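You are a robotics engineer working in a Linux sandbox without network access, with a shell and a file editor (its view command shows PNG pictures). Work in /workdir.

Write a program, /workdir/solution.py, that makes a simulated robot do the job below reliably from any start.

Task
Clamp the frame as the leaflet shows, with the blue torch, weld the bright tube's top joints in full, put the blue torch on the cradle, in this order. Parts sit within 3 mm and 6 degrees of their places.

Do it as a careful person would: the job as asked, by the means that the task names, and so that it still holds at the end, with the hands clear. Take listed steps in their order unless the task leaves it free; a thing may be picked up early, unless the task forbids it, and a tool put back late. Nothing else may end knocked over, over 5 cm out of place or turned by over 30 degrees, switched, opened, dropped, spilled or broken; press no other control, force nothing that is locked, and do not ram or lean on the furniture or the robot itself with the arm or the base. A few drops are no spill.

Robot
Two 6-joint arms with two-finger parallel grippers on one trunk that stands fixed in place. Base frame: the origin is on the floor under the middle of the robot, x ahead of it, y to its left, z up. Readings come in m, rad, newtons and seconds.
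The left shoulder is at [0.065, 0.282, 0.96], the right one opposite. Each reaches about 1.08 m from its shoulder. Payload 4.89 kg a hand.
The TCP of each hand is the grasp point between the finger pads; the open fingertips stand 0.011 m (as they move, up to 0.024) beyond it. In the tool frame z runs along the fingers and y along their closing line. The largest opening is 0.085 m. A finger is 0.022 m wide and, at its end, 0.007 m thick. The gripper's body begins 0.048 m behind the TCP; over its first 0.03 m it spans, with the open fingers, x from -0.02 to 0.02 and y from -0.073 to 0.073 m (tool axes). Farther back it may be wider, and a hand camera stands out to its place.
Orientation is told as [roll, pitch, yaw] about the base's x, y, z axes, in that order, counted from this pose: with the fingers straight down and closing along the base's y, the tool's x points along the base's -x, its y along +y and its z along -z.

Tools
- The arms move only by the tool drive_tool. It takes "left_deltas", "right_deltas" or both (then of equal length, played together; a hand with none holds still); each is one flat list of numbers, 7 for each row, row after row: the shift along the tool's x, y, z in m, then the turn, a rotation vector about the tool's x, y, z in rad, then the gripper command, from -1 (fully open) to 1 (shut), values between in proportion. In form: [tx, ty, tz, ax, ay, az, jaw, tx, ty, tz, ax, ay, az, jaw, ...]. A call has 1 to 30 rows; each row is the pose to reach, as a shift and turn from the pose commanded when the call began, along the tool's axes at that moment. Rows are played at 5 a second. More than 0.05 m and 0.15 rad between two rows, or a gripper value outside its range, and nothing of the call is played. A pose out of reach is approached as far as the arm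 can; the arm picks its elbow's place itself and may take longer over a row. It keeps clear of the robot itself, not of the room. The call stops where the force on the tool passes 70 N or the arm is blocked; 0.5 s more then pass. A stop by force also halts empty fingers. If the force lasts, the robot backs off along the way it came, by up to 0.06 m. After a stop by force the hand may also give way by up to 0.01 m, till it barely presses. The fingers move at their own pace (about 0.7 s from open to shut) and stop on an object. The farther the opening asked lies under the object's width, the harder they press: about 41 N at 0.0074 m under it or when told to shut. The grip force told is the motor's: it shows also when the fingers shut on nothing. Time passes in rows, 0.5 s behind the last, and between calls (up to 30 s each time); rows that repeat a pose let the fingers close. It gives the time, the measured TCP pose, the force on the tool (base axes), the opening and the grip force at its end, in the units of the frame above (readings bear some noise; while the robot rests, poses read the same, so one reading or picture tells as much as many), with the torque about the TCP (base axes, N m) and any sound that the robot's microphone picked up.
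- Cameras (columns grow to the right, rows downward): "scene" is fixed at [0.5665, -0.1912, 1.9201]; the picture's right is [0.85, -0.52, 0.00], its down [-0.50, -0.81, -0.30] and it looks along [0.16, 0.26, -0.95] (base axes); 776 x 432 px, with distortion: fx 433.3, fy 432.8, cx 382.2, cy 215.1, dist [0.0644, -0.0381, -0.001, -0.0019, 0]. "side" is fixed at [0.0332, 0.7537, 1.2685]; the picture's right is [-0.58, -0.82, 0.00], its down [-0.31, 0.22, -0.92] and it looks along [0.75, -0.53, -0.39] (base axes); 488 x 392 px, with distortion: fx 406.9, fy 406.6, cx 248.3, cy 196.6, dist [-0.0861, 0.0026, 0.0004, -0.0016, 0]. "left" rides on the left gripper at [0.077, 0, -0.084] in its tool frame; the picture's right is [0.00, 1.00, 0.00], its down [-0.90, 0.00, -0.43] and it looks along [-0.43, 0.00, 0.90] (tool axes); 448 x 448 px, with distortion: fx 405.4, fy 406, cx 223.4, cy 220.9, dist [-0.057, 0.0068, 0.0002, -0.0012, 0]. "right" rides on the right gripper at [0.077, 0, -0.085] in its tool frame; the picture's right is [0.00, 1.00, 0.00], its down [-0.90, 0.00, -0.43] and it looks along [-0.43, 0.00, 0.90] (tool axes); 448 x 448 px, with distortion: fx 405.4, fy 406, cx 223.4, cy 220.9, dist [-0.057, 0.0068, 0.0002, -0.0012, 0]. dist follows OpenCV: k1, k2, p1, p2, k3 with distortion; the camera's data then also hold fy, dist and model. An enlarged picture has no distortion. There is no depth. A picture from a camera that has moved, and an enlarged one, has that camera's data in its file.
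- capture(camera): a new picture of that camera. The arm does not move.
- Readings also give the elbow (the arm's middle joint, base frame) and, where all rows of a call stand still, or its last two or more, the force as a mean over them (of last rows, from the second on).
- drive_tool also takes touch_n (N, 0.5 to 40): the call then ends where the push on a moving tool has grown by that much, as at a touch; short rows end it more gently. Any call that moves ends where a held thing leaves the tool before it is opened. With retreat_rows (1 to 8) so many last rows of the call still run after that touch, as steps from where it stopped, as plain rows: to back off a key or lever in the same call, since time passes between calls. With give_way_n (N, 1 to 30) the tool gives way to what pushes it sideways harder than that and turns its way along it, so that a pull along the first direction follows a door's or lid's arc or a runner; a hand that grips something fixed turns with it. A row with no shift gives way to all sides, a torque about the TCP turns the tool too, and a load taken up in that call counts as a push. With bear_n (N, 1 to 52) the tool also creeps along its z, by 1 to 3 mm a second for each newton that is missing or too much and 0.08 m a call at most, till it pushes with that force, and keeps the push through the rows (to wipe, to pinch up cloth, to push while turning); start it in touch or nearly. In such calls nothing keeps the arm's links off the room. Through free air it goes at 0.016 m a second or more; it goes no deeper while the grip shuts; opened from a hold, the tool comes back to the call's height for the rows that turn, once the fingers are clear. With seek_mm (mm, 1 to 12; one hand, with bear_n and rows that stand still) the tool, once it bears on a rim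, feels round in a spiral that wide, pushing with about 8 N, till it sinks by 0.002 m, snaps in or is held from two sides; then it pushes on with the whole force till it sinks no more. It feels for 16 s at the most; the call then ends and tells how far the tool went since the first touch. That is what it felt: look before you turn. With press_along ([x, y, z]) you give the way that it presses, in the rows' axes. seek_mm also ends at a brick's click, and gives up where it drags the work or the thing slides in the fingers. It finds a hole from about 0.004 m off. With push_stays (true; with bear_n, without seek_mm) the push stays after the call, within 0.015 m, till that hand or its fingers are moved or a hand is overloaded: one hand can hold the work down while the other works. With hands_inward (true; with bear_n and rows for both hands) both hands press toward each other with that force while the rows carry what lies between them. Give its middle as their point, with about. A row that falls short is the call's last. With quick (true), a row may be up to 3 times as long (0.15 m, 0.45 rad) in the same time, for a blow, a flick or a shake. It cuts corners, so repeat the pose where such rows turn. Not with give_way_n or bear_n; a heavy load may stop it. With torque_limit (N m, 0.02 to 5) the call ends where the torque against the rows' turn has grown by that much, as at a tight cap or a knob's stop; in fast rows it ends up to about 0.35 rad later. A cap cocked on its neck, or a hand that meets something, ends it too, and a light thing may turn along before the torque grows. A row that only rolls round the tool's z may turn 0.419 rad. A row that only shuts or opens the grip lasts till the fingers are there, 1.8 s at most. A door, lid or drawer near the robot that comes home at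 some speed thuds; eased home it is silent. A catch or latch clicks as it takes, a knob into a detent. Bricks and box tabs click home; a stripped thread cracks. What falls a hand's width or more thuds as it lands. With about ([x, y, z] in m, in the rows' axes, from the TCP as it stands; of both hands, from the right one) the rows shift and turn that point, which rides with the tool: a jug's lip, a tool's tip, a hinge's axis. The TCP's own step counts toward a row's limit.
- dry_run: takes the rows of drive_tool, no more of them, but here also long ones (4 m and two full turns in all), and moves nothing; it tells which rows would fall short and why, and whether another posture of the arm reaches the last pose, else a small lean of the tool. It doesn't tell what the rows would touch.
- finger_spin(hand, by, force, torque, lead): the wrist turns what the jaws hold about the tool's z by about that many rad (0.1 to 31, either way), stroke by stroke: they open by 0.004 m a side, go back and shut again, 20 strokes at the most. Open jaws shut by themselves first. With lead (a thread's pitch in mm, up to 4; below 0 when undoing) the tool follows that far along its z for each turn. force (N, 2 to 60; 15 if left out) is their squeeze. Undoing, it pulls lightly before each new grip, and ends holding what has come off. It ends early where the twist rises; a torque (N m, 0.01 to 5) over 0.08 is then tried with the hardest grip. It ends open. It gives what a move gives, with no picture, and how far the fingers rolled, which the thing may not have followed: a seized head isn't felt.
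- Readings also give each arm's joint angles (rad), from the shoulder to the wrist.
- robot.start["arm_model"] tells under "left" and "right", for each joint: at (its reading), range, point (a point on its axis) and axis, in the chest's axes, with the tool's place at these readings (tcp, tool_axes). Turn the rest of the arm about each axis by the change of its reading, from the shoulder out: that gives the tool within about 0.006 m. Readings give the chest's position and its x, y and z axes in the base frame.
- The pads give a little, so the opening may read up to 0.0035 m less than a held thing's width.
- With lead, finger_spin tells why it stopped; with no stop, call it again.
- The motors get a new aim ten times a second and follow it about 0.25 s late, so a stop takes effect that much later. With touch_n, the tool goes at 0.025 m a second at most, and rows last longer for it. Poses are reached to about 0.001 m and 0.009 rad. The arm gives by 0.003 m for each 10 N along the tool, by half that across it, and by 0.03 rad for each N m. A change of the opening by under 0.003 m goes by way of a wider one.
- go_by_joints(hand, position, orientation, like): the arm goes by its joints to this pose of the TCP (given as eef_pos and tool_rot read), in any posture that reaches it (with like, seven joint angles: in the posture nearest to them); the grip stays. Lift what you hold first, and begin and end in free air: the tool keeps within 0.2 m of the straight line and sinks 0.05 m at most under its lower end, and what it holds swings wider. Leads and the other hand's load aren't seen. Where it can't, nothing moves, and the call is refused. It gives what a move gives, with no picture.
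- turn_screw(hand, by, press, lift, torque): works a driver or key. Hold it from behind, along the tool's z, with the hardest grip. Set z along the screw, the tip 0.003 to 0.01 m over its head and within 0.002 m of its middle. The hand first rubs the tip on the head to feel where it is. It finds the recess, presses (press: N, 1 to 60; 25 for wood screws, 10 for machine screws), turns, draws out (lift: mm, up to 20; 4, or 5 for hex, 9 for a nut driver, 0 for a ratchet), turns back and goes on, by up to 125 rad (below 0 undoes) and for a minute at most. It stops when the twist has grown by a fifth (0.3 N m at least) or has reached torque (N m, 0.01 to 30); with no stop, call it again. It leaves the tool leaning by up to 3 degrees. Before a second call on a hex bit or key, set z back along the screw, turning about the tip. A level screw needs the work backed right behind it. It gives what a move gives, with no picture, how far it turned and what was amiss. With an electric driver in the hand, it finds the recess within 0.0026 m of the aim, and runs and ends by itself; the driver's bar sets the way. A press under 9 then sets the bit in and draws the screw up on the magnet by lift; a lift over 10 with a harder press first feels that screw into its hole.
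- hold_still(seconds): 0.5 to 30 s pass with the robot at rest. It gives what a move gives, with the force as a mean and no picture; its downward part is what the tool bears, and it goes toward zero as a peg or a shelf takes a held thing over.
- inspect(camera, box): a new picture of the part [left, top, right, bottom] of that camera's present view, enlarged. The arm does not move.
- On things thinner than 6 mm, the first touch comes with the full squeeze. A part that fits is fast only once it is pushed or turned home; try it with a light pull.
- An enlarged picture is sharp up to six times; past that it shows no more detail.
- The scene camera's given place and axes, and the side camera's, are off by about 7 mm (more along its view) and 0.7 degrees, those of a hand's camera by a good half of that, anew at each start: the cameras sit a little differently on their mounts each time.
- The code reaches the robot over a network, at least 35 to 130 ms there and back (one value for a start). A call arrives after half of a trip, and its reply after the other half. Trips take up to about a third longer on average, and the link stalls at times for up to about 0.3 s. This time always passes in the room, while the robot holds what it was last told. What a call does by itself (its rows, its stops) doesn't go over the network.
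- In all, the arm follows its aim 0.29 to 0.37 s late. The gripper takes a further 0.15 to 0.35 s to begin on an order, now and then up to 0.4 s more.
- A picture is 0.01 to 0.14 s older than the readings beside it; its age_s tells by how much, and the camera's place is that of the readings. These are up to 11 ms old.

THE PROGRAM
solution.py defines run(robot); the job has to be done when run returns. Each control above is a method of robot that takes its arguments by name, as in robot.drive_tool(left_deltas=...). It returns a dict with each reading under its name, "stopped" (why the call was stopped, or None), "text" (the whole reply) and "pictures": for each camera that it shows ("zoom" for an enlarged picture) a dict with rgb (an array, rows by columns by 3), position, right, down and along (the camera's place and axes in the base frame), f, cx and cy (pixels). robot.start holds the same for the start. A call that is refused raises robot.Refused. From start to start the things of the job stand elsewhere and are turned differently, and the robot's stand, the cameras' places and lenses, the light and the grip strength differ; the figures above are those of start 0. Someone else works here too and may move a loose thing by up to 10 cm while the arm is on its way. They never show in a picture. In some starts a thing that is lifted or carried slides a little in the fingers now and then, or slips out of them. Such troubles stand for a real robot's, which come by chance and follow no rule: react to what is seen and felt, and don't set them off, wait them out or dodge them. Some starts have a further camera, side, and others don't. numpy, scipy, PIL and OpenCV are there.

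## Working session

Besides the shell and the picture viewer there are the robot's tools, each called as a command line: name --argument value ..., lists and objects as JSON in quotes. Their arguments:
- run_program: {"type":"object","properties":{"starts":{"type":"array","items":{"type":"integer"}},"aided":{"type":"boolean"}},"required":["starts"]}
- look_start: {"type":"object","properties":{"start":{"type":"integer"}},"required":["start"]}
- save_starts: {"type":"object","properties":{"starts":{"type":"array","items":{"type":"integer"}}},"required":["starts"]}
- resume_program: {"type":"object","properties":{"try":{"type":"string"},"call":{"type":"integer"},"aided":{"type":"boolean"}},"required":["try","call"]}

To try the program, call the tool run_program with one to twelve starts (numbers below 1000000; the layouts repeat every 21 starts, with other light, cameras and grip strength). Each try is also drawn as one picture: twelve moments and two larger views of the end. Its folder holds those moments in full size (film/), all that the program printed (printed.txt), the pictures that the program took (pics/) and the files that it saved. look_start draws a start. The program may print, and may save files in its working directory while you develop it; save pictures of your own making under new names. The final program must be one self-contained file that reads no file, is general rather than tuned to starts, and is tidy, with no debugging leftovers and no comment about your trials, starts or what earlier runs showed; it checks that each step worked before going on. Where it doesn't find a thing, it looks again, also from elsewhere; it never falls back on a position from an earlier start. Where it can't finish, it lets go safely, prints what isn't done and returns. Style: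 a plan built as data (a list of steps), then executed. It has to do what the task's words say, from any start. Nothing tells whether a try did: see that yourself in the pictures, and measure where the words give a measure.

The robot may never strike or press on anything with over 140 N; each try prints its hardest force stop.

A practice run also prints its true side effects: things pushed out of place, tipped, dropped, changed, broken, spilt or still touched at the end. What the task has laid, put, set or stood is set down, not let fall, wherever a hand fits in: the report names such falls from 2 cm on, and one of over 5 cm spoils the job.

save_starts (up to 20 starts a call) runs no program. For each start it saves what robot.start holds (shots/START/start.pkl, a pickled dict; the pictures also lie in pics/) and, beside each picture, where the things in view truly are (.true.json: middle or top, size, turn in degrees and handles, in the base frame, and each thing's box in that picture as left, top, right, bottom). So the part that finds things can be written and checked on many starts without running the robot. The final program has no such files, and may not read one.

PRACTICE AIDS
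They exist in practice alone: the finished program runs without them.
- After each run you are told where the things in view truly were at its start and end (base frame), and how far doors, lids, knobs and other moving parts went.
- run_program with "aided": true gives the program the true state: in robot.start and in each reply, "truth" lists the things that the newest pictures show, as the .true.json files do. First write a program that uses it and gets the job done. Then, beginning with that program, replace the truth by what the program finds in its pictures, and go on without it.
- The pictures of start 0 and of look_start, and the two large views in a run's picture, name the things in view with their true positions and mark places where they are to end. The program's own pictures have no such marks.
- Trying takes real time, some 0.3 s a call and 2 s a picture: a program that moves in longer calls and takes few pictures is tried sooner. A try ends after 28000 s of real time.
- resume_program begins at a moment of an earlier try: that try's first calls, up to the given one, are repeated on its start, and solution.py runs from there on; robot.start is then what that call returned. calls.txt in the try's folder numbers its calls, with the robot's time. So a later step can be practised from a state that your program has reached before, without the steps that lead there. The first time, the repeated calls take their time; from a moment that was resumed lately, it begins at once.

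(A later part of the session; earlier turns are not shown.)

```bash
cd /workdir; cat src/p4_vision.py
```

```text
# ------------------------------------------------------------------------------------------ vision

# A colour is told by how far one channel stands above another, and the least share that counts.
TINTS = {"yellow": (1, 2, 0.36), "red": (0, 1, 0.38), "blue": (2, 0, 0.33), "copper": (0, 2, 0.33)}


def blur(image, sigma):
    return cv2.GaussianBlur(image, (0, 0), sigma)


def lookup(image, pixels):
    """The image's values between its pixels."""
    values = [ndimage.map_coordinates(layer, (pixels[..., 1], pixels[..., 0]), order=1, mode="nearest")
              for layer in np.atleast_3d(image).transpose(2, 0, 1)]
    return values[0] if image.ndim == 2 else np.stack(values, axis=-1)


def tint(colours, name):
    high, low, _ = TINTS[name]
    return (colours[..., high] - colours[..., low]) / (colours[..., high] + colours[..., low] + 20)


class View:
    """An undistorted picture with its camera's pose and the robot's own boxes at that moment."""

    def __init__(self, picture, pose, body):
        self.image = np.asarray(picture["rgb"], np.float32)
        self.focal, self.centre = picture["f"], np.array([picture["cx"], picture["cy"]]) - 0.5
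        self.size = np.array(self.image.shape[1::-1])
        self.pose, self.body = pose, body

    @property
    def eye(self):
        return self.pose[:3, 3]

    def project(self, points):
        local = (points - self.eye) @ self.pose[:3, :3]
        return self.focal * local[..., :2] / np.maximum(local[..., 2:], 1) + self.centre

    def on_level(self, pixels, height):
        """Where the pixels' rays meet a level plane."""
        rays = np.insert((pixels - self.centre) / self.focal, 2, 1, axis=-1) @ self.pose[:3, :3].T
        return self.eye + rays * (height - self.eye[2]) / rays[..., 2:]

    def pixel_size(self, point):
        return (point - self.eye) @ self.pose[:3, 2] / self.focal

    def shows(self, points, blockers=()):
        pixels = self.project(points)
        boxes = np.array([*self.body, *blockers])
        return ((pixels > 2) & (pixels < self.size - 3)).all(-1) & ~hidden(self.eye, points, boxes)

    def cover(self, boxes):
        """The pixels that boxes take up."""
        mask = np.zeros(self.image.shape[:2], np.uint8)
        for corners in (apply(one, CORNERS) for one in boxes):
            if ((corners - self.eye) @ self.pose[:3, 2]).min() > 5:
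                cv2.fillConvexPoly(mask, cv2.convexHull(self.project(corners).round().astype(np.int32)), 1)
        return mask


class Chart:
    """Views laid flat on a level rectangle, given by a pose and the x and y ranges in it."""

    def __init__(self, views, pose, xs, ys, pitch, masked=()):
        self.pose, self.pitch = pose @ shift(xs[0], ys[0]), pitch
        points = self.point(np.stack(np.meshgrid(np.arange((xs[1] - xs[0]) / pitch), np.arange((ys[1] - ys[0]) / pitch)), -1))
        self.image = np.zeros(points.shape, np.float32)
        self.valid = np.zeros(points.shape[:2], bool)
        for view in views:
            pixels = view.project(points).astype(np.float32)
            fine = pitch / view.pixel_size(points.mean((0, 1)))
            image = blur(view.image, 0.4 * fine) if fine > 1.2 else view.image
            free = cv2.remap(1 - view.cover([*view.body, *masked]), pixels, None, cv2.INTER_NEAREST) > 0
            inside = ((pixels >= 1) & (pixels <= view.size - 2)).all(-1) & (free | ~self.valid)
            self.image[inside] = cv2.remap(image, pixels, None, cv2.INTER_CUBIC)[inside].clip(0, 255)
            self.valid |= inside & free

    def point(self, cells):
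        return apply(self.pose, np.insert(np.asarray(cells, float) * self.pitch, 2, 0, axis=-1))

    def patches(self, mask, least_area):
        """The areas and middles of the mask's patches, the largest first."""
        _, _, stats, middles = cv2.connectedComponentsWithStats(mask.astype(np.uint8))
        areas = stats[1:, cv2.CC_STAT_AREA] * self.pitch ** 2
        return [(areas[k], self.point(middles[k + 1])) for k in np.argsort(-areas) if areas[k] >= least_area]


CORNERS = np.array(list(itertools.product((-1, 1), repeat=3)), float)


# The fixture plate is found, and the cameras are calibrated, by the plate's sixteen holes.

def dark_spots(view, level, span):
    """Points on a level where the view shows round dark spots of the holes' size."""
    pitch = max(0.7 * view.pixel_size(level[:3, 3]), 0.5)
    chart = Chart([view], level, (-span, span), (-span, span), pitch)
    grey = chart.image.mean(2)
    width = int(20 / pitch) | 1
    ground = cv2.morphologyEx(grey, cv2.MORPH_CLOSE, cv2.getStructuringElement(cv2.MORPH_ELLIPSE, (width, width)))
    dark = np.clip((0.85 - grey / (ground + 1)) / 0.3, 0, 1) * (ground > np.median(grey[chart.valid]) * 0.7)
    labels, _ = ndimage.label(dark > 0.3)
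    spots = []
    for index, window in enumerate(ndimage.find_objects(labels), 1):
        rows, columns = np.nonzero(labels[window] == index)
        if not 45 < len(rows) * pitch ** 2 < 190 or not chart.valid[window].all():
            continue
        cells = np.c_[columns + window[1].start, rows + window[0].start]
        weights = dark[cells[:, 1], cells[:, 0]]
        spread = np.linalg.eigvalsh(np.cov(cells.T, aweights=weights))
        if spread[0] > (0.75 - 0.15 * pitch) * spread[1]:
            spots.append(chart.point(np.average(cells, axis=0, weights=weights)))
    return np.array(spots).reshape(-1, 3)


def find_holes(view, level, span):
    """The numbers and pixels of the plate's holes in a view, and the bench pose that they suggest."""
    spots = dark_spots(view, level, span)
    seen, pattern = spots[:, 0] + 1j * spots[:, 1], HOLES[:, 0] + 1j * HOLES[:, 1]
    best = (0, None, None)
    for (one, other), (a, b) in itertools.product(itertools.permutations(seen, 2), ((0, 15), (3, 12), (5, 10), (6, 9))):
        scale = (other - one) / (pattern[b] - pattern[a])
        if 0.85 < abs(scale) < 1.15 and scale.real > 0:
            middle = (one + other) / 2
            misses = np.abs(middle + scale * pattern[:, None] - seen).min(1)
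            best = max(best, (np.maximum(1 - misses / 6, 0).sum(), middle, scale), key=lambda option: option[0])
    if best[0] < 8:
        return None
    _, middle, scale = best
    misses = np.abs(middle + scale * pattern[:, None] - seen)
    numbers = np.nonzero(misses.min(1) < 4)[0]
    centre = view.eye + (np.array([middle.real, middle.imag, level[2, 3]]) - view.eye) / abs(scale)
    return numbers, view.project(spots[misses.argmin(1)[numbers]]), shift(*centre) @ turn("z", np.angle(scale, deg=True))


def calibrate(sightings, bench):
    """The bench pose and each camera's correction from (camera, view, hole numbers, pixels)."""
    cameras = sorted({camera for camera, *_ in sightings})
    spreads = np.array([[8.0] * 3 + [0.7] * 3 if camera == "scene" else [4.0] * 3 + [0.4] * 3 for camera in cameras])

    def unpack(values):
        return (shift(*values[:3]) @ bench @ turn("z", values[3]),
                dict(zip(cameras, map(twist, values[4:].reshape(-1, 6)))))

    def misses(values):
        pose, corrections = unpack(values)
        errors = [values[4:] / spreads.ravel()]
        for camera, view, numbers, pixels in sightings:
            points = apply(view.pose @ inv(view.pose @ corrections[camera]) @ pose, HOLES[numbers])
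            errors.append(((view.project(points) - pixels) * view.pixel_size(pose[:3, 3]) / 0.5).ravel())
        return np.concatenate(errors)

    result = least_squares(misses, np.zeros(4 + spreads.size), loss="soft_l1", f_scale=2.0)
    return *unpack(result.x), 0.5 * np.sqrt(np.mean(result.fun[spreads.size:] ** 2))


# Shapes are fitted to the edges in the views.

def edge_runs(view, shape, pose, blockers):
    """A shape's edge runs that a view shows: their numbers, outward ways and whether they are tinted outline."""
    numbers, outward, outline = shape.visible(apply(inv(pose), view.eye))
    middles = apply(pose, shape.runs[numbers].mean(1))
    shown = view.shows(middles + 2 * unit(view.eye - middles), blockers)
    return numbers[shown], outward[shown], outline[shown] & (shape.colour is not None)


def contrast(inner, outer, shape, tinted):
    """How well colours on two sides of an edge bear it out; 1 and more is a clear edge."""
    ratio = np.abs(np.log((inner.sum(-1) + 30) / (outer.sum(-1) + 30))) / 0.1
    if shape.colour is None:
        return ratio
    high, low, _ = TINTS[shape.colour]
    drop = (inner[..., high] - inner[..., low]) - (outer[..., high] - outer[..., low])
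    inside = tint(outer, shape.colour) > 0.2
    return np.where(tinted, np.maximum(drop, 0) / (0.1 * (inner[..., high] + inner[..., low]) + 5), ratio * inside)


def match_edges(view, shape, pose, blockers, reach):
    """For each shown edge run: its middle, outward way, the offset to the picture's edge, its strength and length."""
    numbers, outward, tinted = edge_runs(view, shape, pose, blockers)
    points, outward = apply(pose, shape.runs[numbers]), outward @ pose[:3, :3].T
    pitch = max(0.5 * view.pixel_size(pose[:3, 3]), reach / 16)
    count = int(reach / pitch) + 2
    steps = np.arange(-count - 3, count + 4) * pitch
    probes = points[:, :, None] + steps[:, None] * outward[:, None, None]
    profiles = ndimage.uniform_filter1d(lookup(view.image, view.project(probes)).mean(1), 3, axis=1)
    strength = contrast(profiles[:, :-4], profiles[:, 4:], shape, tinted[:, None])
    slope = strength[:, 1:-1]
    peaks = (slope >= strength[:, :-2]) & (slope >= strength[:, 2:])
    best = (np.sqrt(slope) * peaks * np.exp(-0.5 * (steps[3:-3] / reach) ** 2)).argmax(1)
    before, top, after = (strength[np.arange(len(best)), best + k] for k in range(3))
    offsets = steps[3:-3][best] + pitch * np.clip(0.5 * (after - before) / (2 * top - before - after + 1e-6), -1, 1)
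    return points.mean(1), outward, offsets, np.minimum(top, 1) * peaks.any(1), shape.lengths[numbers], tinted


@dataclass
class Fit:
    pose: np.ndarray
    support: float      # share of the shown edges that the pictures bear out
    length: float       # length of the shown edges
    spread: np.ndarray  # standard deviations along and about the axes of the prior


def fit(views, shape, pose, blockers, slack, axes=None, reaches=(4, 2.5, 1.5, 1, 0.8)):
    """Refine a pose. Slack gives the likely error of the first pose along and about the axes."""
    axes = np.eye(3) if axes is None else axes[:3, :3]
    moved = np.zeros(6)
    for reach in reaches:
        middles, outward, offsets, strengths, lengths, tinted = map(np.concatenate, zip(
            *(match_edges(view, shape, pose, blockers, reach) for view in views)))
        centre = apply(pose, shape.middle)
        levers = np.c_[outward @ axes, np.radians(cross(middles - centre, outward) @ axes)]
        noise = max(0.3, reach / 4, *(0.5 * view.pixel_size(centre) for view in views))
        trust = strengths * np.minimum(lengths, 6) / 6 * np.where(tinted | (reach < 2) | (shape.colour is None), 1, 0.1)
        step = np.zeros(6)
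        for scale in (3, 2, 1, 1):
            weights = trust / (1 + ((offsets - levers @ step) / (scale * noise)) ** 2) / noise ** 2
            normal = levers.T * weights @ levers + np.diag(np.power(slack, -2.0))
            step = np.linalg.solve(normal, levers.T @ (weights * offsets) - moved / np.square(slack))
        moved += step
        pose = shift(*centre) @ twist(np.r_[axes @ step[:3], axes @ step[3:]]) @ shift(*-centre) @ pose
    borne = strengths * np.exp(-0.5 * ((offsets - levers @ step) / (1.5 * noise)) ** 2)
    return Fit(pose, borne @ lengths / max(lengths.sum(), 1), lengths.sum(), np.sqrt(np.diag(inv(normal))))


def rank_poses(views, shape, pose, options, blockers, width=1.5):
    """Poses near a pose, sorted by how well the views bear out the shape's edges there."""
    total = np.zeros(len(options))
    for view in views:
        numbers, outward, tinted = edge_runs(view, shape, pose, blockers)
        image = blur(view.image, max(0.5 * width / view.pixel_size(pose[:3, 3]), 0.6))
        inner, outer = (lookup(image, view.project(
            (shape.runs[numbers].mean(1) + side * width * outward) @ options[:, :3, :3].transpose(0, 2, 1) + options[:, None, :3, 3]))
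            for side in (-1, 1))
        strength = contrast(inner, outer, shape, tinted)
        weights = shape.lengths[numbers] * np.where(np.abs(shape.along[numbers, 0]) < 0.5, 2, 1) * (1 + 2 * tinted)
        total += (strength / (strength + 2)) @ weights
    return options[np.argsort(-total)]


def search(views, shape, pose, blockers, slack, axes=None):
    """Fit a shape whose pose may be off by up to about twice the slack."""
    middle = shift(*apply(pose, shape.middle))
    middle[:3, :3] = np.eye(3) if axes is None else axes[:3, :3]
    steps = [1.5] * 3 + [np.degrees(1.5 / shape.radius)] * 3
    grids = [np.linspace(-2 * s, 2 * s, 2 * min(int(2 * s / step), 8) + 1) * (2 * s >= step) for s, step in zip(slack, steps)]
    options = middle @ twist(np.array(list(itertools.product(*grids)))) @ inv(middle) @ pose
    starts = [pose]
    for option in rank_poses(views, shape, pose, options, blockers)[:60]:
        if len(starts) < 4 and all(norm(apply(option, shape.corners) - apply(s, shape.corners), axis=1).max() > 3 for s in starts):
            starts.append(option)
    return max((fit(views, shape, start, blockers, slack, axes, (2.5, 1.5, 1, 0.8)) for start in starts),
               key=lambda found: found.support)


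# Nests are found by their colour and outline.

def yellow_patches(chart):
    mask = (tint(chart.image, "yellow") > TINTS["yellow"][2]) & chart.valid & (chart.image[..., 1] > 35)
    return [middle for _, middle in chart.patches(cv2.morphologyEx(mask.astype(np.uint8), cv2.MORPH_CLOSE, np.ones((5, 5))), 450)]


class NestMap:
    """A view's surroundings of a point at one cell a mm: 1 where yellow, -1 where not, 0 where unknown."""
    HALF = 64

    def __init__(self, view, point, blockers, yellow):
        self.view, self.scale, self.middle = view, view.pixel_size(point), view.project(point)
        cells = np.stack(np.meshgrid(*[np.arange(-self.HALF, self.HALF + 1)] * 2), axis=-1)
        pixels = self.middle + cells / self.scale
        high = tint(lookup(blur(view.image, max(0.4 / self.scale, 0.3)), pixels), "yellow")
        near = view.on_level(pixels, point[2] + 12).reshape(-1, 3)
        known = view.shows(near, grown(blockers, 1.0)).reshape(high.shape)
        self.values = (np.clip((high - TINTS["yellow"][2]) / 0.08, -1, 1) * known).astype(np.float32)
        self.values[(lookup(view.cover(yellow), pixels) > 0) & (self.values > 0)] = 0

    def outline(self, pose, half):
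        def cells(points):
            return cv2.convexHull((((self.view.project(points) - self.middle) * self.scale + half) * 8).astype(np.int32))

        mask = np.zeros((2 * half + 1,) * 2, np.float32)
        for piece in NEST.shape.pieces:
            cv2.fillConvexPoly(mask, cells(apply(pose, piece)), 1, shift=3)
        if pose[:3, 2] @ (self.view.eye - pose[:3, 3]) < 0:
            for pin in NEST_PINS:
                cv2.fillConvexPoly(mask, cells(apply(pose, pin)), -0.7, shift=3)
        return mask

    def best_place(self, pose):
        """The agreement at the outline's best place, and the pixel to which the map's middle moves for it."""
        _, value, _, cell = cv2.minMaxLoc(cv2.matchTemplate(self.values, self.outline(pose, 36), cv2.TM_CCORR))
        return value, self.middle + (np.array(cell) + 36 - self.HALF) / self.scale

    def agreement(self, pose):
        return (self.values * self.outline(pose, self.HALF)).sum()


def nearest_point(views, pixels, guess, slack):
    """The point that the views see at these pixels, drawn weakly toward a guess."""
    weights = np.diag(np.power(slack, -2.0))
    normal, pull = weights, weights @ guess
    for view, pixel in zip(views, pixels):
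        way = unit(view.on_level(pixel, guess[2]) - view.eye)
        across = np.eye(3) - np.outer(way, way)
        normal, pull = normal + across, pull + across @ view.eye
    return np.linalg.solve(normal, pull)


def find_nest(views, point, blockers, yellow, attitudes, slack):
    """The fit of a nest near a point, tried from some attitudes, and the share of its outline that is yellow."""
    maps = [NestMap(view, point, blockers, yellow) for view in views]
    options = []
    for attitude in attitudes:
        values, pixels = zip(*(one.best_place(shift(*point) @ attitude @ shift(*-NEST.shape.middle)) for one in maps))
        options.append((sum(values), attitude, pixels))
    fits = []
    for _, attitude, pixels in sorted(options, key=lambda option: -option[0])[:max(len(options) // 30, 2)]:
        start = shift(*nearest_point(views, pixels, point, slack[:3])) @ attitude @ shift(*-NEST.shape.middle)
        fits.append(fit(views, NEST.shape, start, blockers, slack, reaches=(4, 3, 2.5, 2, 1.5, 1, 0.8)))

    def merit(found):
        return sum(one.agreement(found.pose) for one in maps) / (1500 * len(maps))

    best = max(fits, key=lambda found: merit(found) + found.support)
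    return best, merit(best)


UPRIGHT = [turn("z", yaw) for yaw in range(0, 360, 15)]
ANY_WAY_UP = [yaw @ frame(np.zeros(3), up, (1, 0.01, 0.3)).T for yaw in UPRIGHT
              for up in itertools.product((-1, 0, 1), repeat=3) if any(up)]


# Bars are found by their straight edges.

def bar_poses(chart, kind, ground, count):
    """The likeliest poses of a bar whose top face lies in the chart, with scores; ground is the table's grey."""
    length, bright = kind.outer[0, 0] * 2 / chart.pitch, kind is TUBE
    half, end = int(round(12 / chart.pitch)), int(round(length / 2))
    grey = np.log((chart.image.mean(2) + 10) / (ground + 10))
    valid = cv2.erode(chart.valid.astype(np.uint8), np.ones((5, 5))).astype(np.float32)
    size = int(np.hypot(*grey.shape))
    best, angles = np.zeros(grey.shape, np.float32), np.zeros(grey.shape)
    for angle in np.arange(0, 180, 2.5):
        warp = cv2.getRotationMatrix2D((grey.shape[1] / 2, grey.shape[0] / 2), angle, 1)
        warp[:, 2] += (size - np.array(grey.shape[::-1])) / 2
        level, seen = (cv2.warpAffine(layer, warp, (size, size)) for layer in (grey, valid))
        sides, ends = (np.abs(cv2.blur(cv2.Sobel(level, cv2.CV_32F, *way) * seen, window))
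                       for way, window in (((0, 1), (end // 2, 1)), ((1, 0), (1, 2 * half - 2))))
        sides = cv2.dilate(sides / (sides + 0.5), np.ones((2, 1)))
        ends = cv2.dilate(ends / (ends + 0.5), np.ones((1, 2)))
        sides = cv2.blur(sides, (3 * end // 2, 1))
        inner = cv2.blur(level * seen, (2 * end - 2, 2 * half - 4))
        one, other = np.roll(sides, half, 0), np.roll(sides, -half, 0)
        score = 0.6 * np.sqrt(np.maximum(one * other, 0)) + 0.2 * (np.roll(ends, end, 1) + np.roll(ends, -end, 1))
        score *= np.clip(0.6 + 3 * (inner - 0.25 if bright else 0.15 - inner), 0, 1)
        score = cv2.warpAffine(score, warp, grey.shape[::-1], flags=cv2.WARP_INVERSE_MAP | cv2.INTER_LINEAR)
        angles[score > best] = angle
        best = np.maximum(best, score)
    found = []
    for _ in range(count):
        _, score, _, cell = cv2.minMaxLoc(best)
        angle = angles[cell[::-1]]
        found.append((score, shift(*chart.point(cell) - chart.pose[:3, 3]) @ chart.pose @ turn("z", angle) @ shift(z=-12.5)))
        cv2.fillConvexPoly(best, cv2.boxPoints((cell, (1.6 * length, 3.6 * half), angle)).astype(np.int32), 0)
    return found
```

```bash
cd /workdir; cat dev/dv.py dev/t_cal.py dev/t_plan.py dev/lib0.py; ls shots/0 shots/0/pics; cat shots/0/pics/*scene*.true.json | head -c 5000
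```

```text
"dev helpers: load modules, draw overlays"
import glob,json,time,sys,pickle
for f in sorted(glob.glob('src/p[0-9]_*.py')): exec(compile(open(f).read(),f,'exec'))
np.set_printoptions(precision=1,suppress=True,linewidth=200)
CUBE=np.array(list(itertools.product((-1,1),repeat=3)),float)
CE=[(i,j) for i in range(8) for j in range(i) if np.abs(CUBE[i]-CUBE[j]).sum()==2]
def pj(pose,f,c,P):
    q=apply(inv(pose),P); return f*q[...,:2]/q[...,2:]+c,q[...,2]
def draw_boxes(im,pose,f,c,boxes,col=(0,255,0),S=2):
    for b in boxes:
        uv,z=pj(pose,f,c,apply(b,CUBE))
        if z.min()<10: continue
        uv=(uv+.5)*S-.5
        for i,j in CE: cv2.line(im,tuple((uv[i]*16).astype(int).tolist()),tuple((uv[j]*16).astype(int).tolist()),col,1,cv2.LINE_AA,4)
def big(rgb,S=2,g=0.75): return cv2.resize((255*(np.asarray(rgb)[...,::-1]/255.)**g).astype(np.uint8),None,fx=S,fy=S,interpolation=cv2.INTER_CUBIC)
def hcat(ims):
    h=max(i.shape[0] for i in ims); return np.hstack([np.pad(i,((0,h-i.shape[0]),(0,4),(0,0))) for i in ims])
def vcat(ims):
    w=max(i.shape[1] for i in ims); return np.vstack([np.pad(i,((0,4),(0,w-i.shape[1]),(0,0))) for i in ims])
def grid(ims,n): return vcat([hcat(ims[i:i+n]) for i in range(0,len(ims),n)])
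HE9={'left':np.array([-0.8,-2.3,-2.3,*np.degrees([0.0033,-0.0013,-0.002])]),'right':np.array([-3.8,-0.3,5.2,*np.degrees([0.006,-0.0050,0.0005])])}
def picpose(c): return frame(np.array(c['position'])*1000,c['along'],c['right'])
def loadpic(path):
    c=json.load(open(path[:-4]+'.json')); c['rgb']=cv2.imread(path)[...,::-1].copy(); return c
exec(open('dev/dv.py').read())
FAR=np.array([box(0,1,0,1,-100,-99)])
def undist(c):
    c=dict(c); K=np.array([[c['f'],0,c['cx']-.5],[0,c.get('fy',c['f']),c['cy']-.5],[0,0,1]]); K2=K.copy(); K2[1,1]=c['f']
    c['rgb']=cv2.undistort(c['rgb'],K,np.array(c['dist']),None,K2); return c
cy=[.1,.05,-.05,0,-.05,.05,.1,0,.05,.1]
if __name__=='__main__':
  for s in range(10):
    d=pickle.load(open(f'shots/{s}/start.pkl','rb')); c=undist(d['pictures']['scene']); v=View(c,picpose(c),FAR)
    t0=time.time(); r=find_holes(v,shift(850,0,770),450)
    print(s,len(dark_spots(v,shift(850,0,770),450)),r and (len(r[0]),untwist(r[2])),round(time.time()-t0,2))
  log=pickle.load(open('runs/005_start9/calib9.pkl','rb')); S=[]
  for h,tag,r,l in log:
    if 'zoom' not in r['pictures']: continue
    c=r['pictures']['zoom']; tool=shift(*np.array(l[h+'_eef_pos'])*1000); tool[:3,:3]=Rotation.from_euler('xyz',l[h+'_tool_rot']).as_matrix()@np.diag([-1,1,-1.])
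    v=View(c,tool@CAMERA_MOUNT,tool@hand_boxes(85)); t0=time.time(); r=find_holes(v,shift(855,110,780),170)
    if len(S)%3==0: print(h,r and (len(r[0]),untwist(r[2])),round(time.time()-t0,2))
    if r: S.append((h,v,r[0],r[1]))
  t0=time.time(); b,cor,rms=calibrate(S,shift(855,110,780)); np.set_printoptions(precision=2); print(untwist(b),{k:untwist(v) for k,v in cor.items()},rms,time.time()-t0)
  b,cor,rms=calibrate(S[::3],shift(855,110,780)); print(untwist(b),{k:untwist(v) for k,v in cor.items()},rms); print(HE9)
import glob,json,time,sys
for f in sorted(glob.glob('src/p[1-3]_*.py')): exec(compile(open(f).read(),f,'exec'))
np.set_printoptions(precision=1,suppress=True,linewidth=200)
cy=[.1,.05,-.05,0,-.05,.05,.1,0,.05,.1]
def layout(s):
    seen={}
    for f in glob.glob(f'shots/{s}/pics/*.true.json'):
        for t in json.load(open(f))['things']:
            if t['name'] in('yellow nest','dark beam','bright tube'): seen[(t['name'],tuple(t['centre']))]=t
    c=Cell({'left':np.array([60,420,960.]),'right':np.array([60,-420,960.])})
    c.bench=shift(895 if s==2 else 845,cy[s]*1000,772); c.cradle=c.torch=c.bench@CRADLE_PLACE
    c.leaflet=np.array([c.bench@box(240,500,0,480,-32,300)])
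    for (n,p),t in sorted(seen.items()):
        T=shift(*np.array(p)*1000)
        if n=='yellow nest':
            T=T@(turn('y',-t['tilt']) if t['tilt']>20 else np.eye(4))@turn('z',t['yaw']-90)@shift(-2.95,0,-4.5); k=NEST
        else: T=T@shift(z=0.5)@turn('z',t['yaw']); k=BEAM if n=='dark beam' else TUBE
        c.loose.append(Part(k,T,1.0))
    return c
GOALS=[(NEST,shift(75,75)),(NEST,shift(75,-75)),(NEST,shift(-75,75)@turn('z',180)),(NEST,shift(-75,-75)@turn('z',180)),(BEAM,shift(0,-75,18.5)),(BEAM,shift(0,75,18.5)),(TUBE,shift(25,0,18.5)@turn('z',90))]
if __name__=='__main__':
  for s in map(int,sys.argv[1:]):
    c=layout(s); print('== start',s)
    for kind,g in GOALS:
        goal=c.bench@g
        part=min((p for p in c.loose if p.kind is kind),key=lambda p:norm(p.centre-goal[:3,3]))
        for k in range(4):
            t0=time.time(); t=c.next_transfer(part,part.pose,goal)
            if t is None: print(kind.name,'NONE',apply(inv(c.bench),part.centre),round(time.time()-t0,1)); sh=c.shove(part,goal); print('  shove',sh and (sh[0],c.state(sh[0],sh[1][-1]),sh[2][:3,3]-sh[1][-1][:3,3]),round(time.time()-t0,1)); break
            A,B=t.source@t.grasp,t.target@t.grasp
            print(kind.name,apply(inv(c.bench),part.centre),'->',apply(inv(c.bench),t.target[:3,3]),t.hand,'final' if t.final else 'STAGE','skew %.0f'%apart(t.lying,t.source)[1],'cost %.1f w %.0f/%.0f'%(t.cost,t.width,t.opening),'tip',apply(t.grasp,[0,0,fingertip(t.width)]),'lean %.0f %.0f'%(np.degrees(np.arccos(-A[2,2]-1e-9*np.sign(-A[2,2]))),np.degrees(np.arccos(min(1,-B[2,2])))),'roll %.0f %.0f'%(c.posture(t.hand,A).roll,c.posture(t.hand,B).roll),'%.1fs'%(time.time()-t0))
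            part.pose=t.target
            if t.final: break
        part.pose=goal; part.doubt=0; c.loose.remove(part); c.fitted.append(part)
import numpy as np, cv2, pickle
from scipy.spatial.transform import Rotation as Rot
R0=np.diag([-1.,1.,-1.])
def rpy2R(r): return Rot.from_euler('xyz',r).as_matrix()@R0
def R2rpy(R): return Rot.from_matrix(R@R0).as_euler('xyz')
def RR(roll=0,pitch=0,yaw=0): return rpy2R(np.radians([roll,pitch,yaw]))
def rot(ax,deg): return Rot.from_euler(ax,deg,degrees=True).as_matrix()
def jawfor(w): return float(np.clip(1-2*w/0.085,-1,1))
class Bot:
    def __init__(s,robot):
        s.r=robot; s.last=robot.start; s.log=[]
        s.jaw={h:(1. if robot.start[h+'_grip_force']>5 else jawfor(robot.start[h+'_opening'])) for h in('left','right')}
        s.aim={h:s.pose(h) for h in s.jaw}
    def pose(s,h): return np.array(s.last[h+'_eef_pos']),rpy2R(s.last[h+'_tool_rot'])
    def upd(s,r):
        if 'left_eef_pos' in r: s.last=r
        return r
    def show(s,h,tag=''):
        l=s.last; print(tag,'t',l['t'],h,l[h+'_eef_pos'],np.round(np.degrees(l[h+'_tool_rot']),2).tolist(),'F',l[h+'_ft_force'],'T',l[h+'_wrist_torque'],'op',l[h+'_opening'],l[h+'_grip_force'],'stop',l['stopped'],[x for x in l['text'].split('\n') if not x.startswith(('left_','right_','t:','chest')) and 'joints allow' not in x])
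    def path(s,h,poses,jaw=None,**kw):
        if jaw is not None: s.jaw[h]=jaw
        for i in range(0,len(poses),30):
            p0,Ra=s.aim[h]; part=poses[i:i+30]
            rows=[[*(Ra.T@(p-p0)),*Rot.from_matrix(Ra.T@R).as_rotvec(),s.jaw[h]] for p,R in part]
            r=s.upd(s.r.drive_tool(**{h+'_deltas':[float(x) for row in rows for x in row]},**kw))
            s.aim[h]=part[-1]
            if r['stopped'] or 'out of reach' in r['text'] or 'bear_n' in kw or 'give_way_n' in kw:
                s.aim[h]=s.pose(h)
            if r['stopped']: break
        return r
    def move(s,h,p=None,R=None,jaw=None,step=0.04,astep=0.12,extra=0,**kw):
        p0,Ra=s.aim[h]
        p=p0 if p is None else np.array(p,float); R=Ra if R is None else R
        a=Rot.from_matrix(Ra.T@R).as_rotvec()
        n=int(max(1,np.ceil(np.linalg.norm(p-p0)/step),np.ceil(np.linalg.norm(a)/astep)))
        poses=[(p0+(p-p0)*k/n,Ra@Rot.from_rotvec(a*k/n).as_matrix()) for k in range(1,n+1)]
        return s.path(h,poses+[poses[-1]]*extra,jaw,**kw)
    def rel(s,h,d,**kw): return s.move(h,s.aim[h][0]+np.array(d),**kw)
    def grip(s,h,jaw):
        s.jaw[h]=jaw
        return s.upd(s.r.drive_tool(**{h+'_deltas':[0,0,0,0,0,0,float(jaw)]*2}))
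    def look(s,h,target,dist,R):
        cam=np.array([0.077,0,-0.084]); ax=np.array([-0.43,0,0.9026])
        return s.move(h,np.array(target)-R@(cam+dist*ax),R)
    def campose(s,cam):
        if cam in('left','right'):
            p,R=s.pose(cam); C=R@np.array([[0,-0.9026,-0.4305],[1,0,0],[0,-0.4305,0.9026]])
            c=s.r.start['pictures'].get(cam) or dict(f=405.4,cx=223.4,cy=220.9,rgb=np.zeros((448,448)))
            return dict(c,position=p+R@[0.077,0,-0.084],right=C[:,0],down=C[:,1],along=C[:,2])
        if cam not in s.r.start['pictures']: s.r.start['pictures'][cam]=s.r.capture(camera=cam)['pictures'][cam]
        return s.r.start['pictures'][cam]
    def zoom(s,cam,target,size,tag=''):
        c=s.campose(cam)
        d=np.array(target)-c['position']; z=d@c['along']
        u=c['cx']+c['f']*(d@c['right'])/z; v=c['cy']+c['f']*(d@c['down'])/z; w=c['f']*size/z/2
        H,W=c['rgb'].shape[:2]
        r=s.r.inspect(camera=cam,box=[int(max(0,u-w)),int(max(0,v-w)),int(min(W,u+w)),int(min(H,v+w))])
        s.log.append((cam,tag,r['pictures']['zoom'],{k:v for k,v in s.last.items() if k!='pictures'},r.get('truth')))
        return r
    def full(s,cam,tag=''):
        H,W=s.campose(cam)['rgb'].shape[:2]
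        r=s.r.inspect(camera=cam,box=[0,0,W,H])
        s.log.append((cam,tag,r['pictures']['zoom'],{k:v for k,v in s.last.items() if k!='pictures'},r.get('truth')))
        return r
    def save(s): pickle.dump(s.log,open('log.pkl','wb'))
shots/0:
pics
start.pkl

shots/0/pics:
000_left.json
000_left.png
000_left.true.json
000_right.json
000_right.png
000_right.true.json
000_scene.json
000_scene.png
000_scene.true.json
000_side.json
000_side.png
000_side.true.json
{"time_s": 0.0, "things": [{"name": "yellow nest", "centre": [0.671, 0.374, 0.756], "size": [0.036, 0.046, 0.031], "yaw": -94.0, "tilt": 0, "foot_top_z": [0.74, 0.771], "box": [300, 151, 320, 170]}, {"name": "yellow nest", "centre": [0.637, 0.136, 0.754], "size": [0.036, 0.046, 0.031], "yaw": 10.0, "tilt": 36, "foot_top_z": [0.731, 0.778], "box": [328, 223, 349, 245]}, {"name": "yellow nest", "centre": [0.684, 0.306, 0.756], "size": [0.036, 0.046, 0.031], "yaw": -89.0, "tilt": 0, "foot_top_z": [0.74, 0.771], "box": [315, 167, 335, 186]}, {"name": "yellow nest", "centre": [0.771, -0.178, 0.756], "size": [0.036, 0.046, 0.031], "yaw": -105.0, "tilt": 0, "foot_top_z": [0.74, 0.771], "box": [430, 297, 452, 316]}, {"name": "dark beam", "centre": [0.833, 0.452, 0.752], "size": [0.19, 0.025, 0.025], "yaw": 153.0, "tilt": 0, "foot_top_z": [0.74, 0.765], "box": [313, 109, 377, 124]}, {"name": "dark beam", "centre": [0.915, 0.582, 0.752], "size": [0.19, 0.025, 0.025], "yaw": -172.0, "tilt": 0, "foot_top_z": [0.74, 0.765], "box": [320, 53, 373, 94]}, {"name": "bright tube", "centre": [0.677, 0.494, 0.752], "size": [0.123, 0.025, 0.025], "yaw": 114.0, "tilt": 0, "foot_top_z": [0.74, 0.765], "box": [274, 114, 312, 144]}, {"name": "blue torch", "centre": [0.925, -0.259, 0.806], "size": [0.283, 0.034, 0.082], "yaw": -90.0, "tilt":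 0, "foot_top_z": [0.765, 0.847], "box": [476, 257, 552, 352]}, {"name": "cradle", "top": [0.925, -0.27, 0.813], "size": [0.32, 0.06], "yaw": -90.0}, {"name": "right fixture clamp lever", "centre": [0.817, -0.113, 0.833], "handles": [[0.817, -0.134, 0.844]], "moves": "turns", "axis": [1.0, 0.0, 0.0], "pivot": [0.817, -0.049, 0.799], "now": 60.0, "shut_open": [0.0, 60.0], "box": [426, 248, 459, 287]}, {"name": "right fixture clamp arm", "centre": [0.817, -0.018, 0.861], "moves": "turns", "axis": [1.0, 0.0, 0.0], "pivot": [0.817, -0.027, 0.825], "now": 80.0, "shut_open": [-2.0, 82.0], "box": [421, 228, 435, 248]}, {"name": "left fixture clamp arm", "centre": [0.817, 0.218, 0.861], "moves": "turns", "axis": [-1.0, 0.0, 0.0], "pivot": [0.817, 0.227, 0.825], "now": 80.0, "shut_open": [-2.0, 82.0], "box": [374, 154, 387, 171]}, {"name": "left fixture clamp lever", "centre": [0.817, 0.313, 0.833], "handles": [[0.817, 0.334, 0.844]], "moves": "turns", "axis": [-1.0, 0.0, 0.0], "pivot": [0.817, 0.249, 0.799], "now": 60.0, "shut_open": [0.0, 60.0], "box": [352, 126, 377, 169]}, {"name": "blue torch trigger", "centre": [0.925, -0.24, 0.853], "moves": "slides", "axis": [0.0, 0.0, -1.0], "now": -0.0, "shut_open": [0.0, 0.005], "box": [506, 285, 519, 298]}]}
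```

View /workdir/start0/pics/000_scene.png

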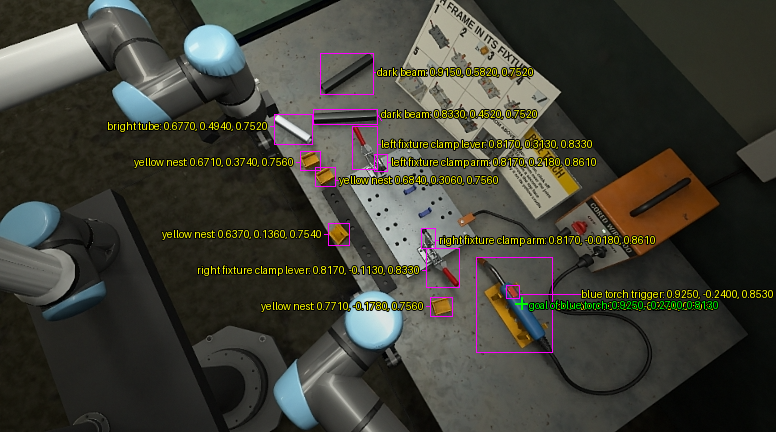

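View /workdir/start0/pics/000_side.png

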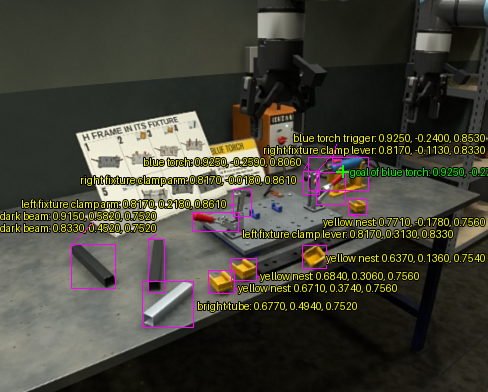

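```bash
cd /workdir; ls runs/*/pics | head -150; ls pics; timeout 200 python3 -u dev/t_plan.py 2
```

```text
runs/001_start0/pics:
000_left.json
000_left.png
000_right.json
000_right.png
000_scene.json
000_scene.png
000_side.json
000_side.png
001_zoom.json
001_zoom.png
002_zoom.json
002_zoom.png
003_zoom.json
003_zoom.png
004_zoom.json
004_zoom.png
005_zoom.json
005_zoom.png
006_zoom.json
006_zoom.png
007_zoom.json
007_zoom.png
008_zoom.json
008_zoom.png
009_zoom.json
009_zoom.png

runs/003_start3/pics:
000_left.json
000_left.png
000_right.json
000_right.png
000_scene.json
000_scene.png
000_side.json
000_side.png
001_zoom.json
001_zoom.png
002_zoom.json
002_zoom.png
003_zoom.json
003_zoom.png
004_zoom.json
004_zoom.png
005_zoom.json
005_zoom.png
006_zoom.json
006_zoom.png
009_zoom.json
009_zoom.png
010_zoom.json
010_zoom.png
011_zoom.json
011_zoom.png
012_zoom.json
012_zoom.png
013_zoom.json
013_zoom.png
014_zoom.json
014_zoom.png
015_zoom.json
015_zoom.png
016_zoom.json
016_zoom.png

runs/004_start9/pics:
000_left.json
000_left.png
000_right.json
000_right.png
000_scene.json
000_scene.png
000_side.json
000_side.png
002_left.json
002_left.png
004_left.json
004_left.png
005_zoom.json
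005_zoom.png
007_left.json
007_left.png
008_zoom.json
008_zoom.png
011_left.json
011_left.png
012_zoom.json
012_zoom.png
014_left.json
014_left.png
016_left.json
016_left.png
017_zoom.json
017_zoom.png
020_left.json
020_left.png
021_zoom.json
021_zoom.png
024_right.json
024_right.png
025_zoom.json
025_zoom.png
028_right.json
028_right.png
030_right.json
030_right.png
031_zoom.json
031_zoom.png
033_right.json
033_right.png
034_zoom.json
034_zoom.png
037_right.json
037_right.png
039_right.json
039_right.png
040_zoom.json
040_zoom.png

runs/005_start9/pics:
000_left.json
000_left.png
000_right.json
000_right.png
000_scene.json
000_scene.png
000_side.json
000_side.png
023_left.json
023_left.png
024_zoom.json
024_zoom.png
025_zoom.json
025_zoom.png
026_zoom.json
026_zoom.png
028_left.json
028_left.png
029_zoom.json
029_zoom.png
030_zoom.json
030_zoom.png
031_zoom.json
031_zoom.png
034_left.json
034_left.png
035_zoom.json
035_zoom.png
036_zoom.json
== start 2
nest [ 141.  -153.   -10.5] -> [-150.  240.  -21.] right STAGE skew 0 cost 4.7 w 5/15 tip [-1.2 15.6 12.8] lean 30 30 roll -22 2 3.0s
nest [-152.6  238.5  -11. ] -> [75. 75.  0.] left final skew 0 cost 5.0 w 5/15 tip [  1.2 -15.6  12.8] lean 30 30 roll 152 -17 1.3s
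nest [  14.  -260.   -10.5] -> [ 75. -75.   0.] right final skew 0 cost 2.4 w 36/52 tip [-6.3  0.   6.1] lean 10 10 roll 8 -170 0.3s
nest [-215.2   68.   -13.6] -> [-75.  75.   0.] right final skew 0 cost 1.6 w 36/52 tip [2.3 0.  6.1] lean 35 10 roll -80 23 0.3s
nest [ -76.  -296.   -10.5] -> [-75. -75.   0.] right final skew 0 cost 2.3 w 36/52 tip [12.7  0.   9.1] lean 20 20 roll -142 13 0.3s
beam [ 17.  297.  -19.5] -> [  0.  -75.   18.5] left final skew 0 cost 4.3 w 25/41 tip [33.3  0.   1.5] lean 40 40 roll 11 -25 2.0s
beam [ 55.  372.  -19.5] -> [ 0.  75.  18.5] left final skew 0 cost 2.3 w 25/41 tip [21.7  0.   2. ] lean 10 10 roll 1 -17 0.9s
tube [ 51.  471.  -19.5] -> [-150.   280.   -19.5] left STAGE skew 0 cost 0.2 w 25/41 tip [ 0.  0. -7.] lean 0 0 roll 9 85 8.3s
tube [-150.   280.   -19.5] -> [25.   0.  18.5] right final skew 0 cost 0.9 w 25/41 tip [-1.4  0.  -3.8] lean 20 20 roll 122 100 0.6s
```

View /workdir/runs/001_start0/pics/001_zoom.png

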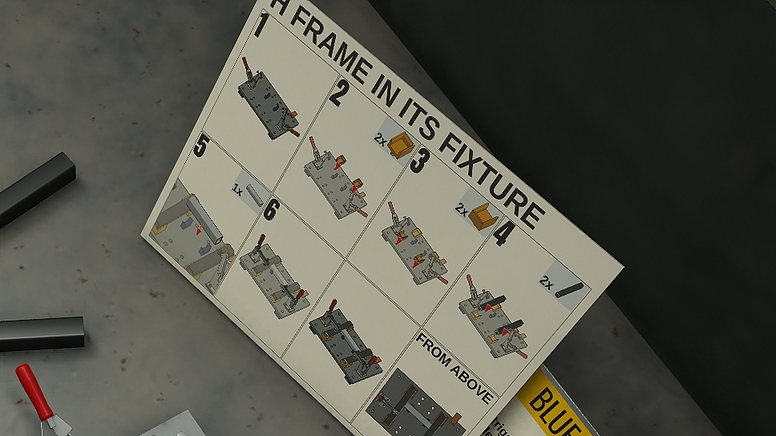

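```bash
cd /workdir; ls runs/007_start9/pics runs/008_start9/pics | tr '\n' ' '; cat dev/e6.py; cat runs/008_start9/printed.txt | cut -c1-400 | head -40
```

```text
runs/007_start9/pics: 000_left.json 000_left.png 000_right.json 000_right.png 000_scene.json 000_scene.png 000_side.json 000_side.png 003_zoom.json 003_zoom.png 004_zoom.json 004_zoom.png 005_zoom.json 005_zoom.png 008_zoom.json 008_zoom.png 011_zoom.json 011_zoom.png 012_zoom.json 012_zoom.png 013_zoom.json 013_zoom.png 015_zoom.json 015_zoom.png 019_zoom.json 019_zoom.png 024_zoom.json 024_zoom.png  runs/008_start9/pics: 000_left.json 000_left.png 000_right.json 000_right.png 000_scene.json 000_scene.png 000_side.json 000_side.png 010_zoom.json 010_zoom.png 029_zoom.json 029_zoom.png 044_zoom.json 044_zoom.png 060_zoom.json 060_zoom.png def Tm(p,R=np.eye(3)):
    T=np.eye(4); T[:3,:3]=R; T[:3,3]=p; return T
def tipz(w): return 0.011+np.sqrt(0.057**2-(w/2-0.006)**2)-0.0438
def G(x,ztip,w,flip,tilt=0):
    R=RR(0,tilt,0)@rot('z',180 if flip else 0)
    return Tm(np.array([x,0,ztip])-R[:,2]*tipz(w),R)
def pickplace(b,h,To,Tg,g,w,open1,open2,hi=0.96,err=(0,0,0),tag=''):
    A=To@g; B=Tg@g; B[:3,3]+=err
    b.move(h,[*A[:2,3],hi],A[:3,:3],jaw=jawfor(open1))
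    b.move(h,A[:3,3]+[0,0,0.03]); b.move(h,A[:3,3],step=0.01); b.grip(h,1); b.show(h,tag+' grip')
    b.move(h,[*A[:2,3],hi],step=0.02); b.show(h,'lift')
    b.move(h,[*B[:2,3],hi],B[:3,:3]); b.move(h,B[:3,3]+[0,0,0.02],step=0.02); b.show(h,'above')
    b.full(h,tag)
    b.move(h,B[:3,3]-[0,0,0.004],step=0.003,touch_n=8); b.show(h,'touch want %s'%B[:3,3].round(4))
    b.grip(h,jawfor(open2)); b.show(h,'open')
    b.move(h,[*B[:2,3],hi],step=0.02)
def run(robot):
    b=Bot(robot); L='left'; Rr='right'; C=np.array([0.845,0.1,0.772])
    def nest(x,y,z,yaw):
        R=rot('z',yaw-90); return Tm(np.array([x,y,z])+R@[-0.00295,0,-0.0045],R)
    pickplace(b,L,nest(0.676,0.232,0.7565,0),Tm(C+[0.075,0.075,0]),G(0.003,0.004,0.036,0),0.036,0.05,0.046,tag='n1')
    b.move(L,[0.6,0.35,1.0],RR())
    pickplace(b,Rr,nest(0.656,-0.232,0.7555,-108),Tm(C+[0.075,-0.075,0]),G(0.003,0.004,0.036,0,-8),0.036,0.05,0.046,tag='n2',err=(0,0.0015,0))
    pickplace(b,Rr,nest(0.835,-0.19,0.7555,104),Tm(C+[-0.075,-0.075,0],rot('z',180)),G(0.008,0.004,0.036,1,15),0.036,0.05,0.046,tag='n3',err=(0.001,0,0))
    b.move(Rr,[0.6,-0.35,1.0],RR())
    pickplace(b,L,nest(0.676,0.142,0.7565,0),Tm(C+[-0.075,0.075,0],rot('z',180)),G(0.008,0.004,0.036,1,15),0.036,0.05,0.046,tag='n4')
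    pickplace(b,L,Tm([0.905,0.372,0.74],rot('z',24)),Tm(C+[0,-0.075,0.006]),G(0.02,0.010,0.025,1),0.025,0.04,0.031,tag='b1') if 0 else None
    b.save()
n1 grip t 8.0 left [0.6758, 0.232, 0.7788] [-0.23, 0.0, -89.78] F [0.2, 0.8, 0.7] T [0.03, -0.03, -0.03] op 0.0359 43.0 stop None []
lift t 10.6 left [0.676, 0.232, 0.9598] [-0.29, 0.0, -89.78] F [-0.6, -0.3, -2.5] T [0.01, 0.01, 0.01] op 0.0359 42.8 stop None []
above t 15.0 left [0.9172, 0.1764, 0.9609] [-0.23, -0.29, -1.78] F [0.2, -0.2, -0.1] T [0.0, 0.04, 0.02] op 0.0 33.9 stop stopped in row 1 (left hand): the held thing left the tool; the commanded pose is now the measured one ['stopped in row 1 (left hand): the held thing left the tool; the commanded pose is now the measured one']
touch want [0.923  0.175  0.7989] t 27.5 left [0.923, 0.1749, 0.796] [-0.11, -0.29, -1.78] F [-0.2, 0.4, 3.3] T [-0.01, 0.02, 0.01] op 0.0 33.4 stop None []
open t 29.4 left [0.9229, 0.1752, 0.7954] [-0.23, -0.29, -1.78] F [-0.1, 0.5, 0.6] T [-0.01, 0.01, 0.0] op 0.0462 0.2 stop None []
n2 grip t 44.5 right [0.6593, -0.2324, 0.7781] [-0.17, -8.02, 161.86] F [0.2, 1.0, 0.0] T [-0.01, -0.03, -0.02] op 0.036 42.8 stop None []
lift t 47.2 right [0.658, -0.2333, 0.9611] [-0.11, -8.08, 161.86] F [-0.4, 0.0, -1.6] T [-0.02, 0.01, 0.02] op 0.036 42.7 stop None []
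above t 54.0 right [0.9046, 0.0115, 0.8802] [-0.11, -8.82, 18.51] F [-0.7, -0.5, -1.2] T [0.02, -0.02, 0.0] op 0.036 42.3 stop None ['right hand out of reach, approached as far as the arm can: row 5 (row 5: joint 3 at its end (1 is at the shoulder); short by 0.01 m and 0.0 rad)']
touch want [0.9198 0.0265 0.7987] t 58.1 right [0.9101, 0.0179, 0.8345] [-0.11, -8.82, 18.62] F [-0.1, 0.1, -1.4] T [0.0, 0.04, -0.01] op 0.036 43.1 stop None ['right hand out of reach, approached as far as the arm can: row 17 (row 17: joint 3 at its end (1 is at the shoulder); short by 0.004 m and 0.0 rad)']
open t 59.5 right [0.9106, 0.0184, 0.8344] [-0.11, -9.0, 18.51] F [-0.3, 0.0, 0.5] T [0.0, 0.0, 0.0] op 0.0457 0.0 stop None []
n3 grip t 70.1 right [0.8489, -0.1883, 0.785] [1.6, -11.52, 145.99] F [-1.1, -3.0, 11.8] T [-0.56, -1.13, -0.26] op 0.0054 40.6 stop None []
lift t 72.8 right [0.8462, -0.1875, 0.9594] [2.12, -13.92, 146.39] F [-0.1, -0.1, -1.1] T [-0.01, -0.02, 0.02] op 0.0054 40.6 stop None []
above t 80.0 right [0.7574, 0.0253, 0.8195] [-0.11, -15.18, 0.4] F [-0.3, -0.1, 3.4] T [0.0, 0.03, 0.01] op 0.0054 40.7 stop None []
touch want [0.7571 0.025  0.7981] t 81.3 right [0.7574, 0.0249, 0.819] [-0.11, -15.18, 0.4] F [-0.1, -0.9, 1.7] T [0.0, 0.0, 0.0] op 0.0054 40.9 stop stopped in row 3 (right hand): the force on the tool changed by as much as was asked; the commanded pose now lies on the row's line, as far along as the tool got ["stopped in row 3 (right hand): the force on the tool changed by as much as was asked; 
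open t 83.0 right [0.7574, 0.0249, 0.8191] [-0.11, -15.13, 0.4] F [0.6, -0.4, 0.1] T [0.02, 0.0, 0.03] op 0.0458 0.2 stop None []
n4 grip t 96.4 left [0.676, 0.1307, 0.7773] [0.11, -15.07, 90.07] F [-3.3, -0.1, 0.9] T [0.07, -0.42, -0.07] op 0.0409 43.1 stop None []
lift t 97.3 left [0.6764, 0.1311, 0.7784] [0.11, -15.01, 90.07] F [0.2, 0.2, -0.4] T [0.01, -0.03, 0.0] op 0.0361 42.6 stop stopped in row 2 (left hand): the force on the tool passed its limit at 70 N (the readings are from after the stop); the commanded pose is now the measured one ['stops so far: 1, the hardest at 70 N', 'stopped in row 2 (left hand): the force on the tool passed its limit at 70
above t 102.9 left [0.756, 0.1748, 0.82] [-0.11, -15.3, 0.11] F [0.7, 1.1, 3.5] T [-0.06, -0.12, 0.02] op 0.0366 42.9 stop None ['stops so far: 1, the hardest at 70 N']
touch want [0.7561 0.175  0.7981] t 104.4 left [0.7564, 0.175, 0.817] [-0.11, -15.58, 0.23] F [0.1, 0.1, -1.3] T [0.01, 0.02, -0.01] op 0.0366 43.1 stop stopped in row 4 (left hand): the force on the tool changed by as much as was asked; the commanded pose now lies on the row's line, as far along as the tool got ['stops so far: 1, the hardest at 70 N', "stopped in row 4 (left hand): the force on t
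open t 105.8 left [0.7563, 0.1748, 0.8185] [-0.06, -14.9, 0.11] F [0.2, 0.2, -0.5] T [0.01, 0.01, -0.01] op 0.0455 0.0 stop None ['stops so far: 1, the hardest at 70 N']
```

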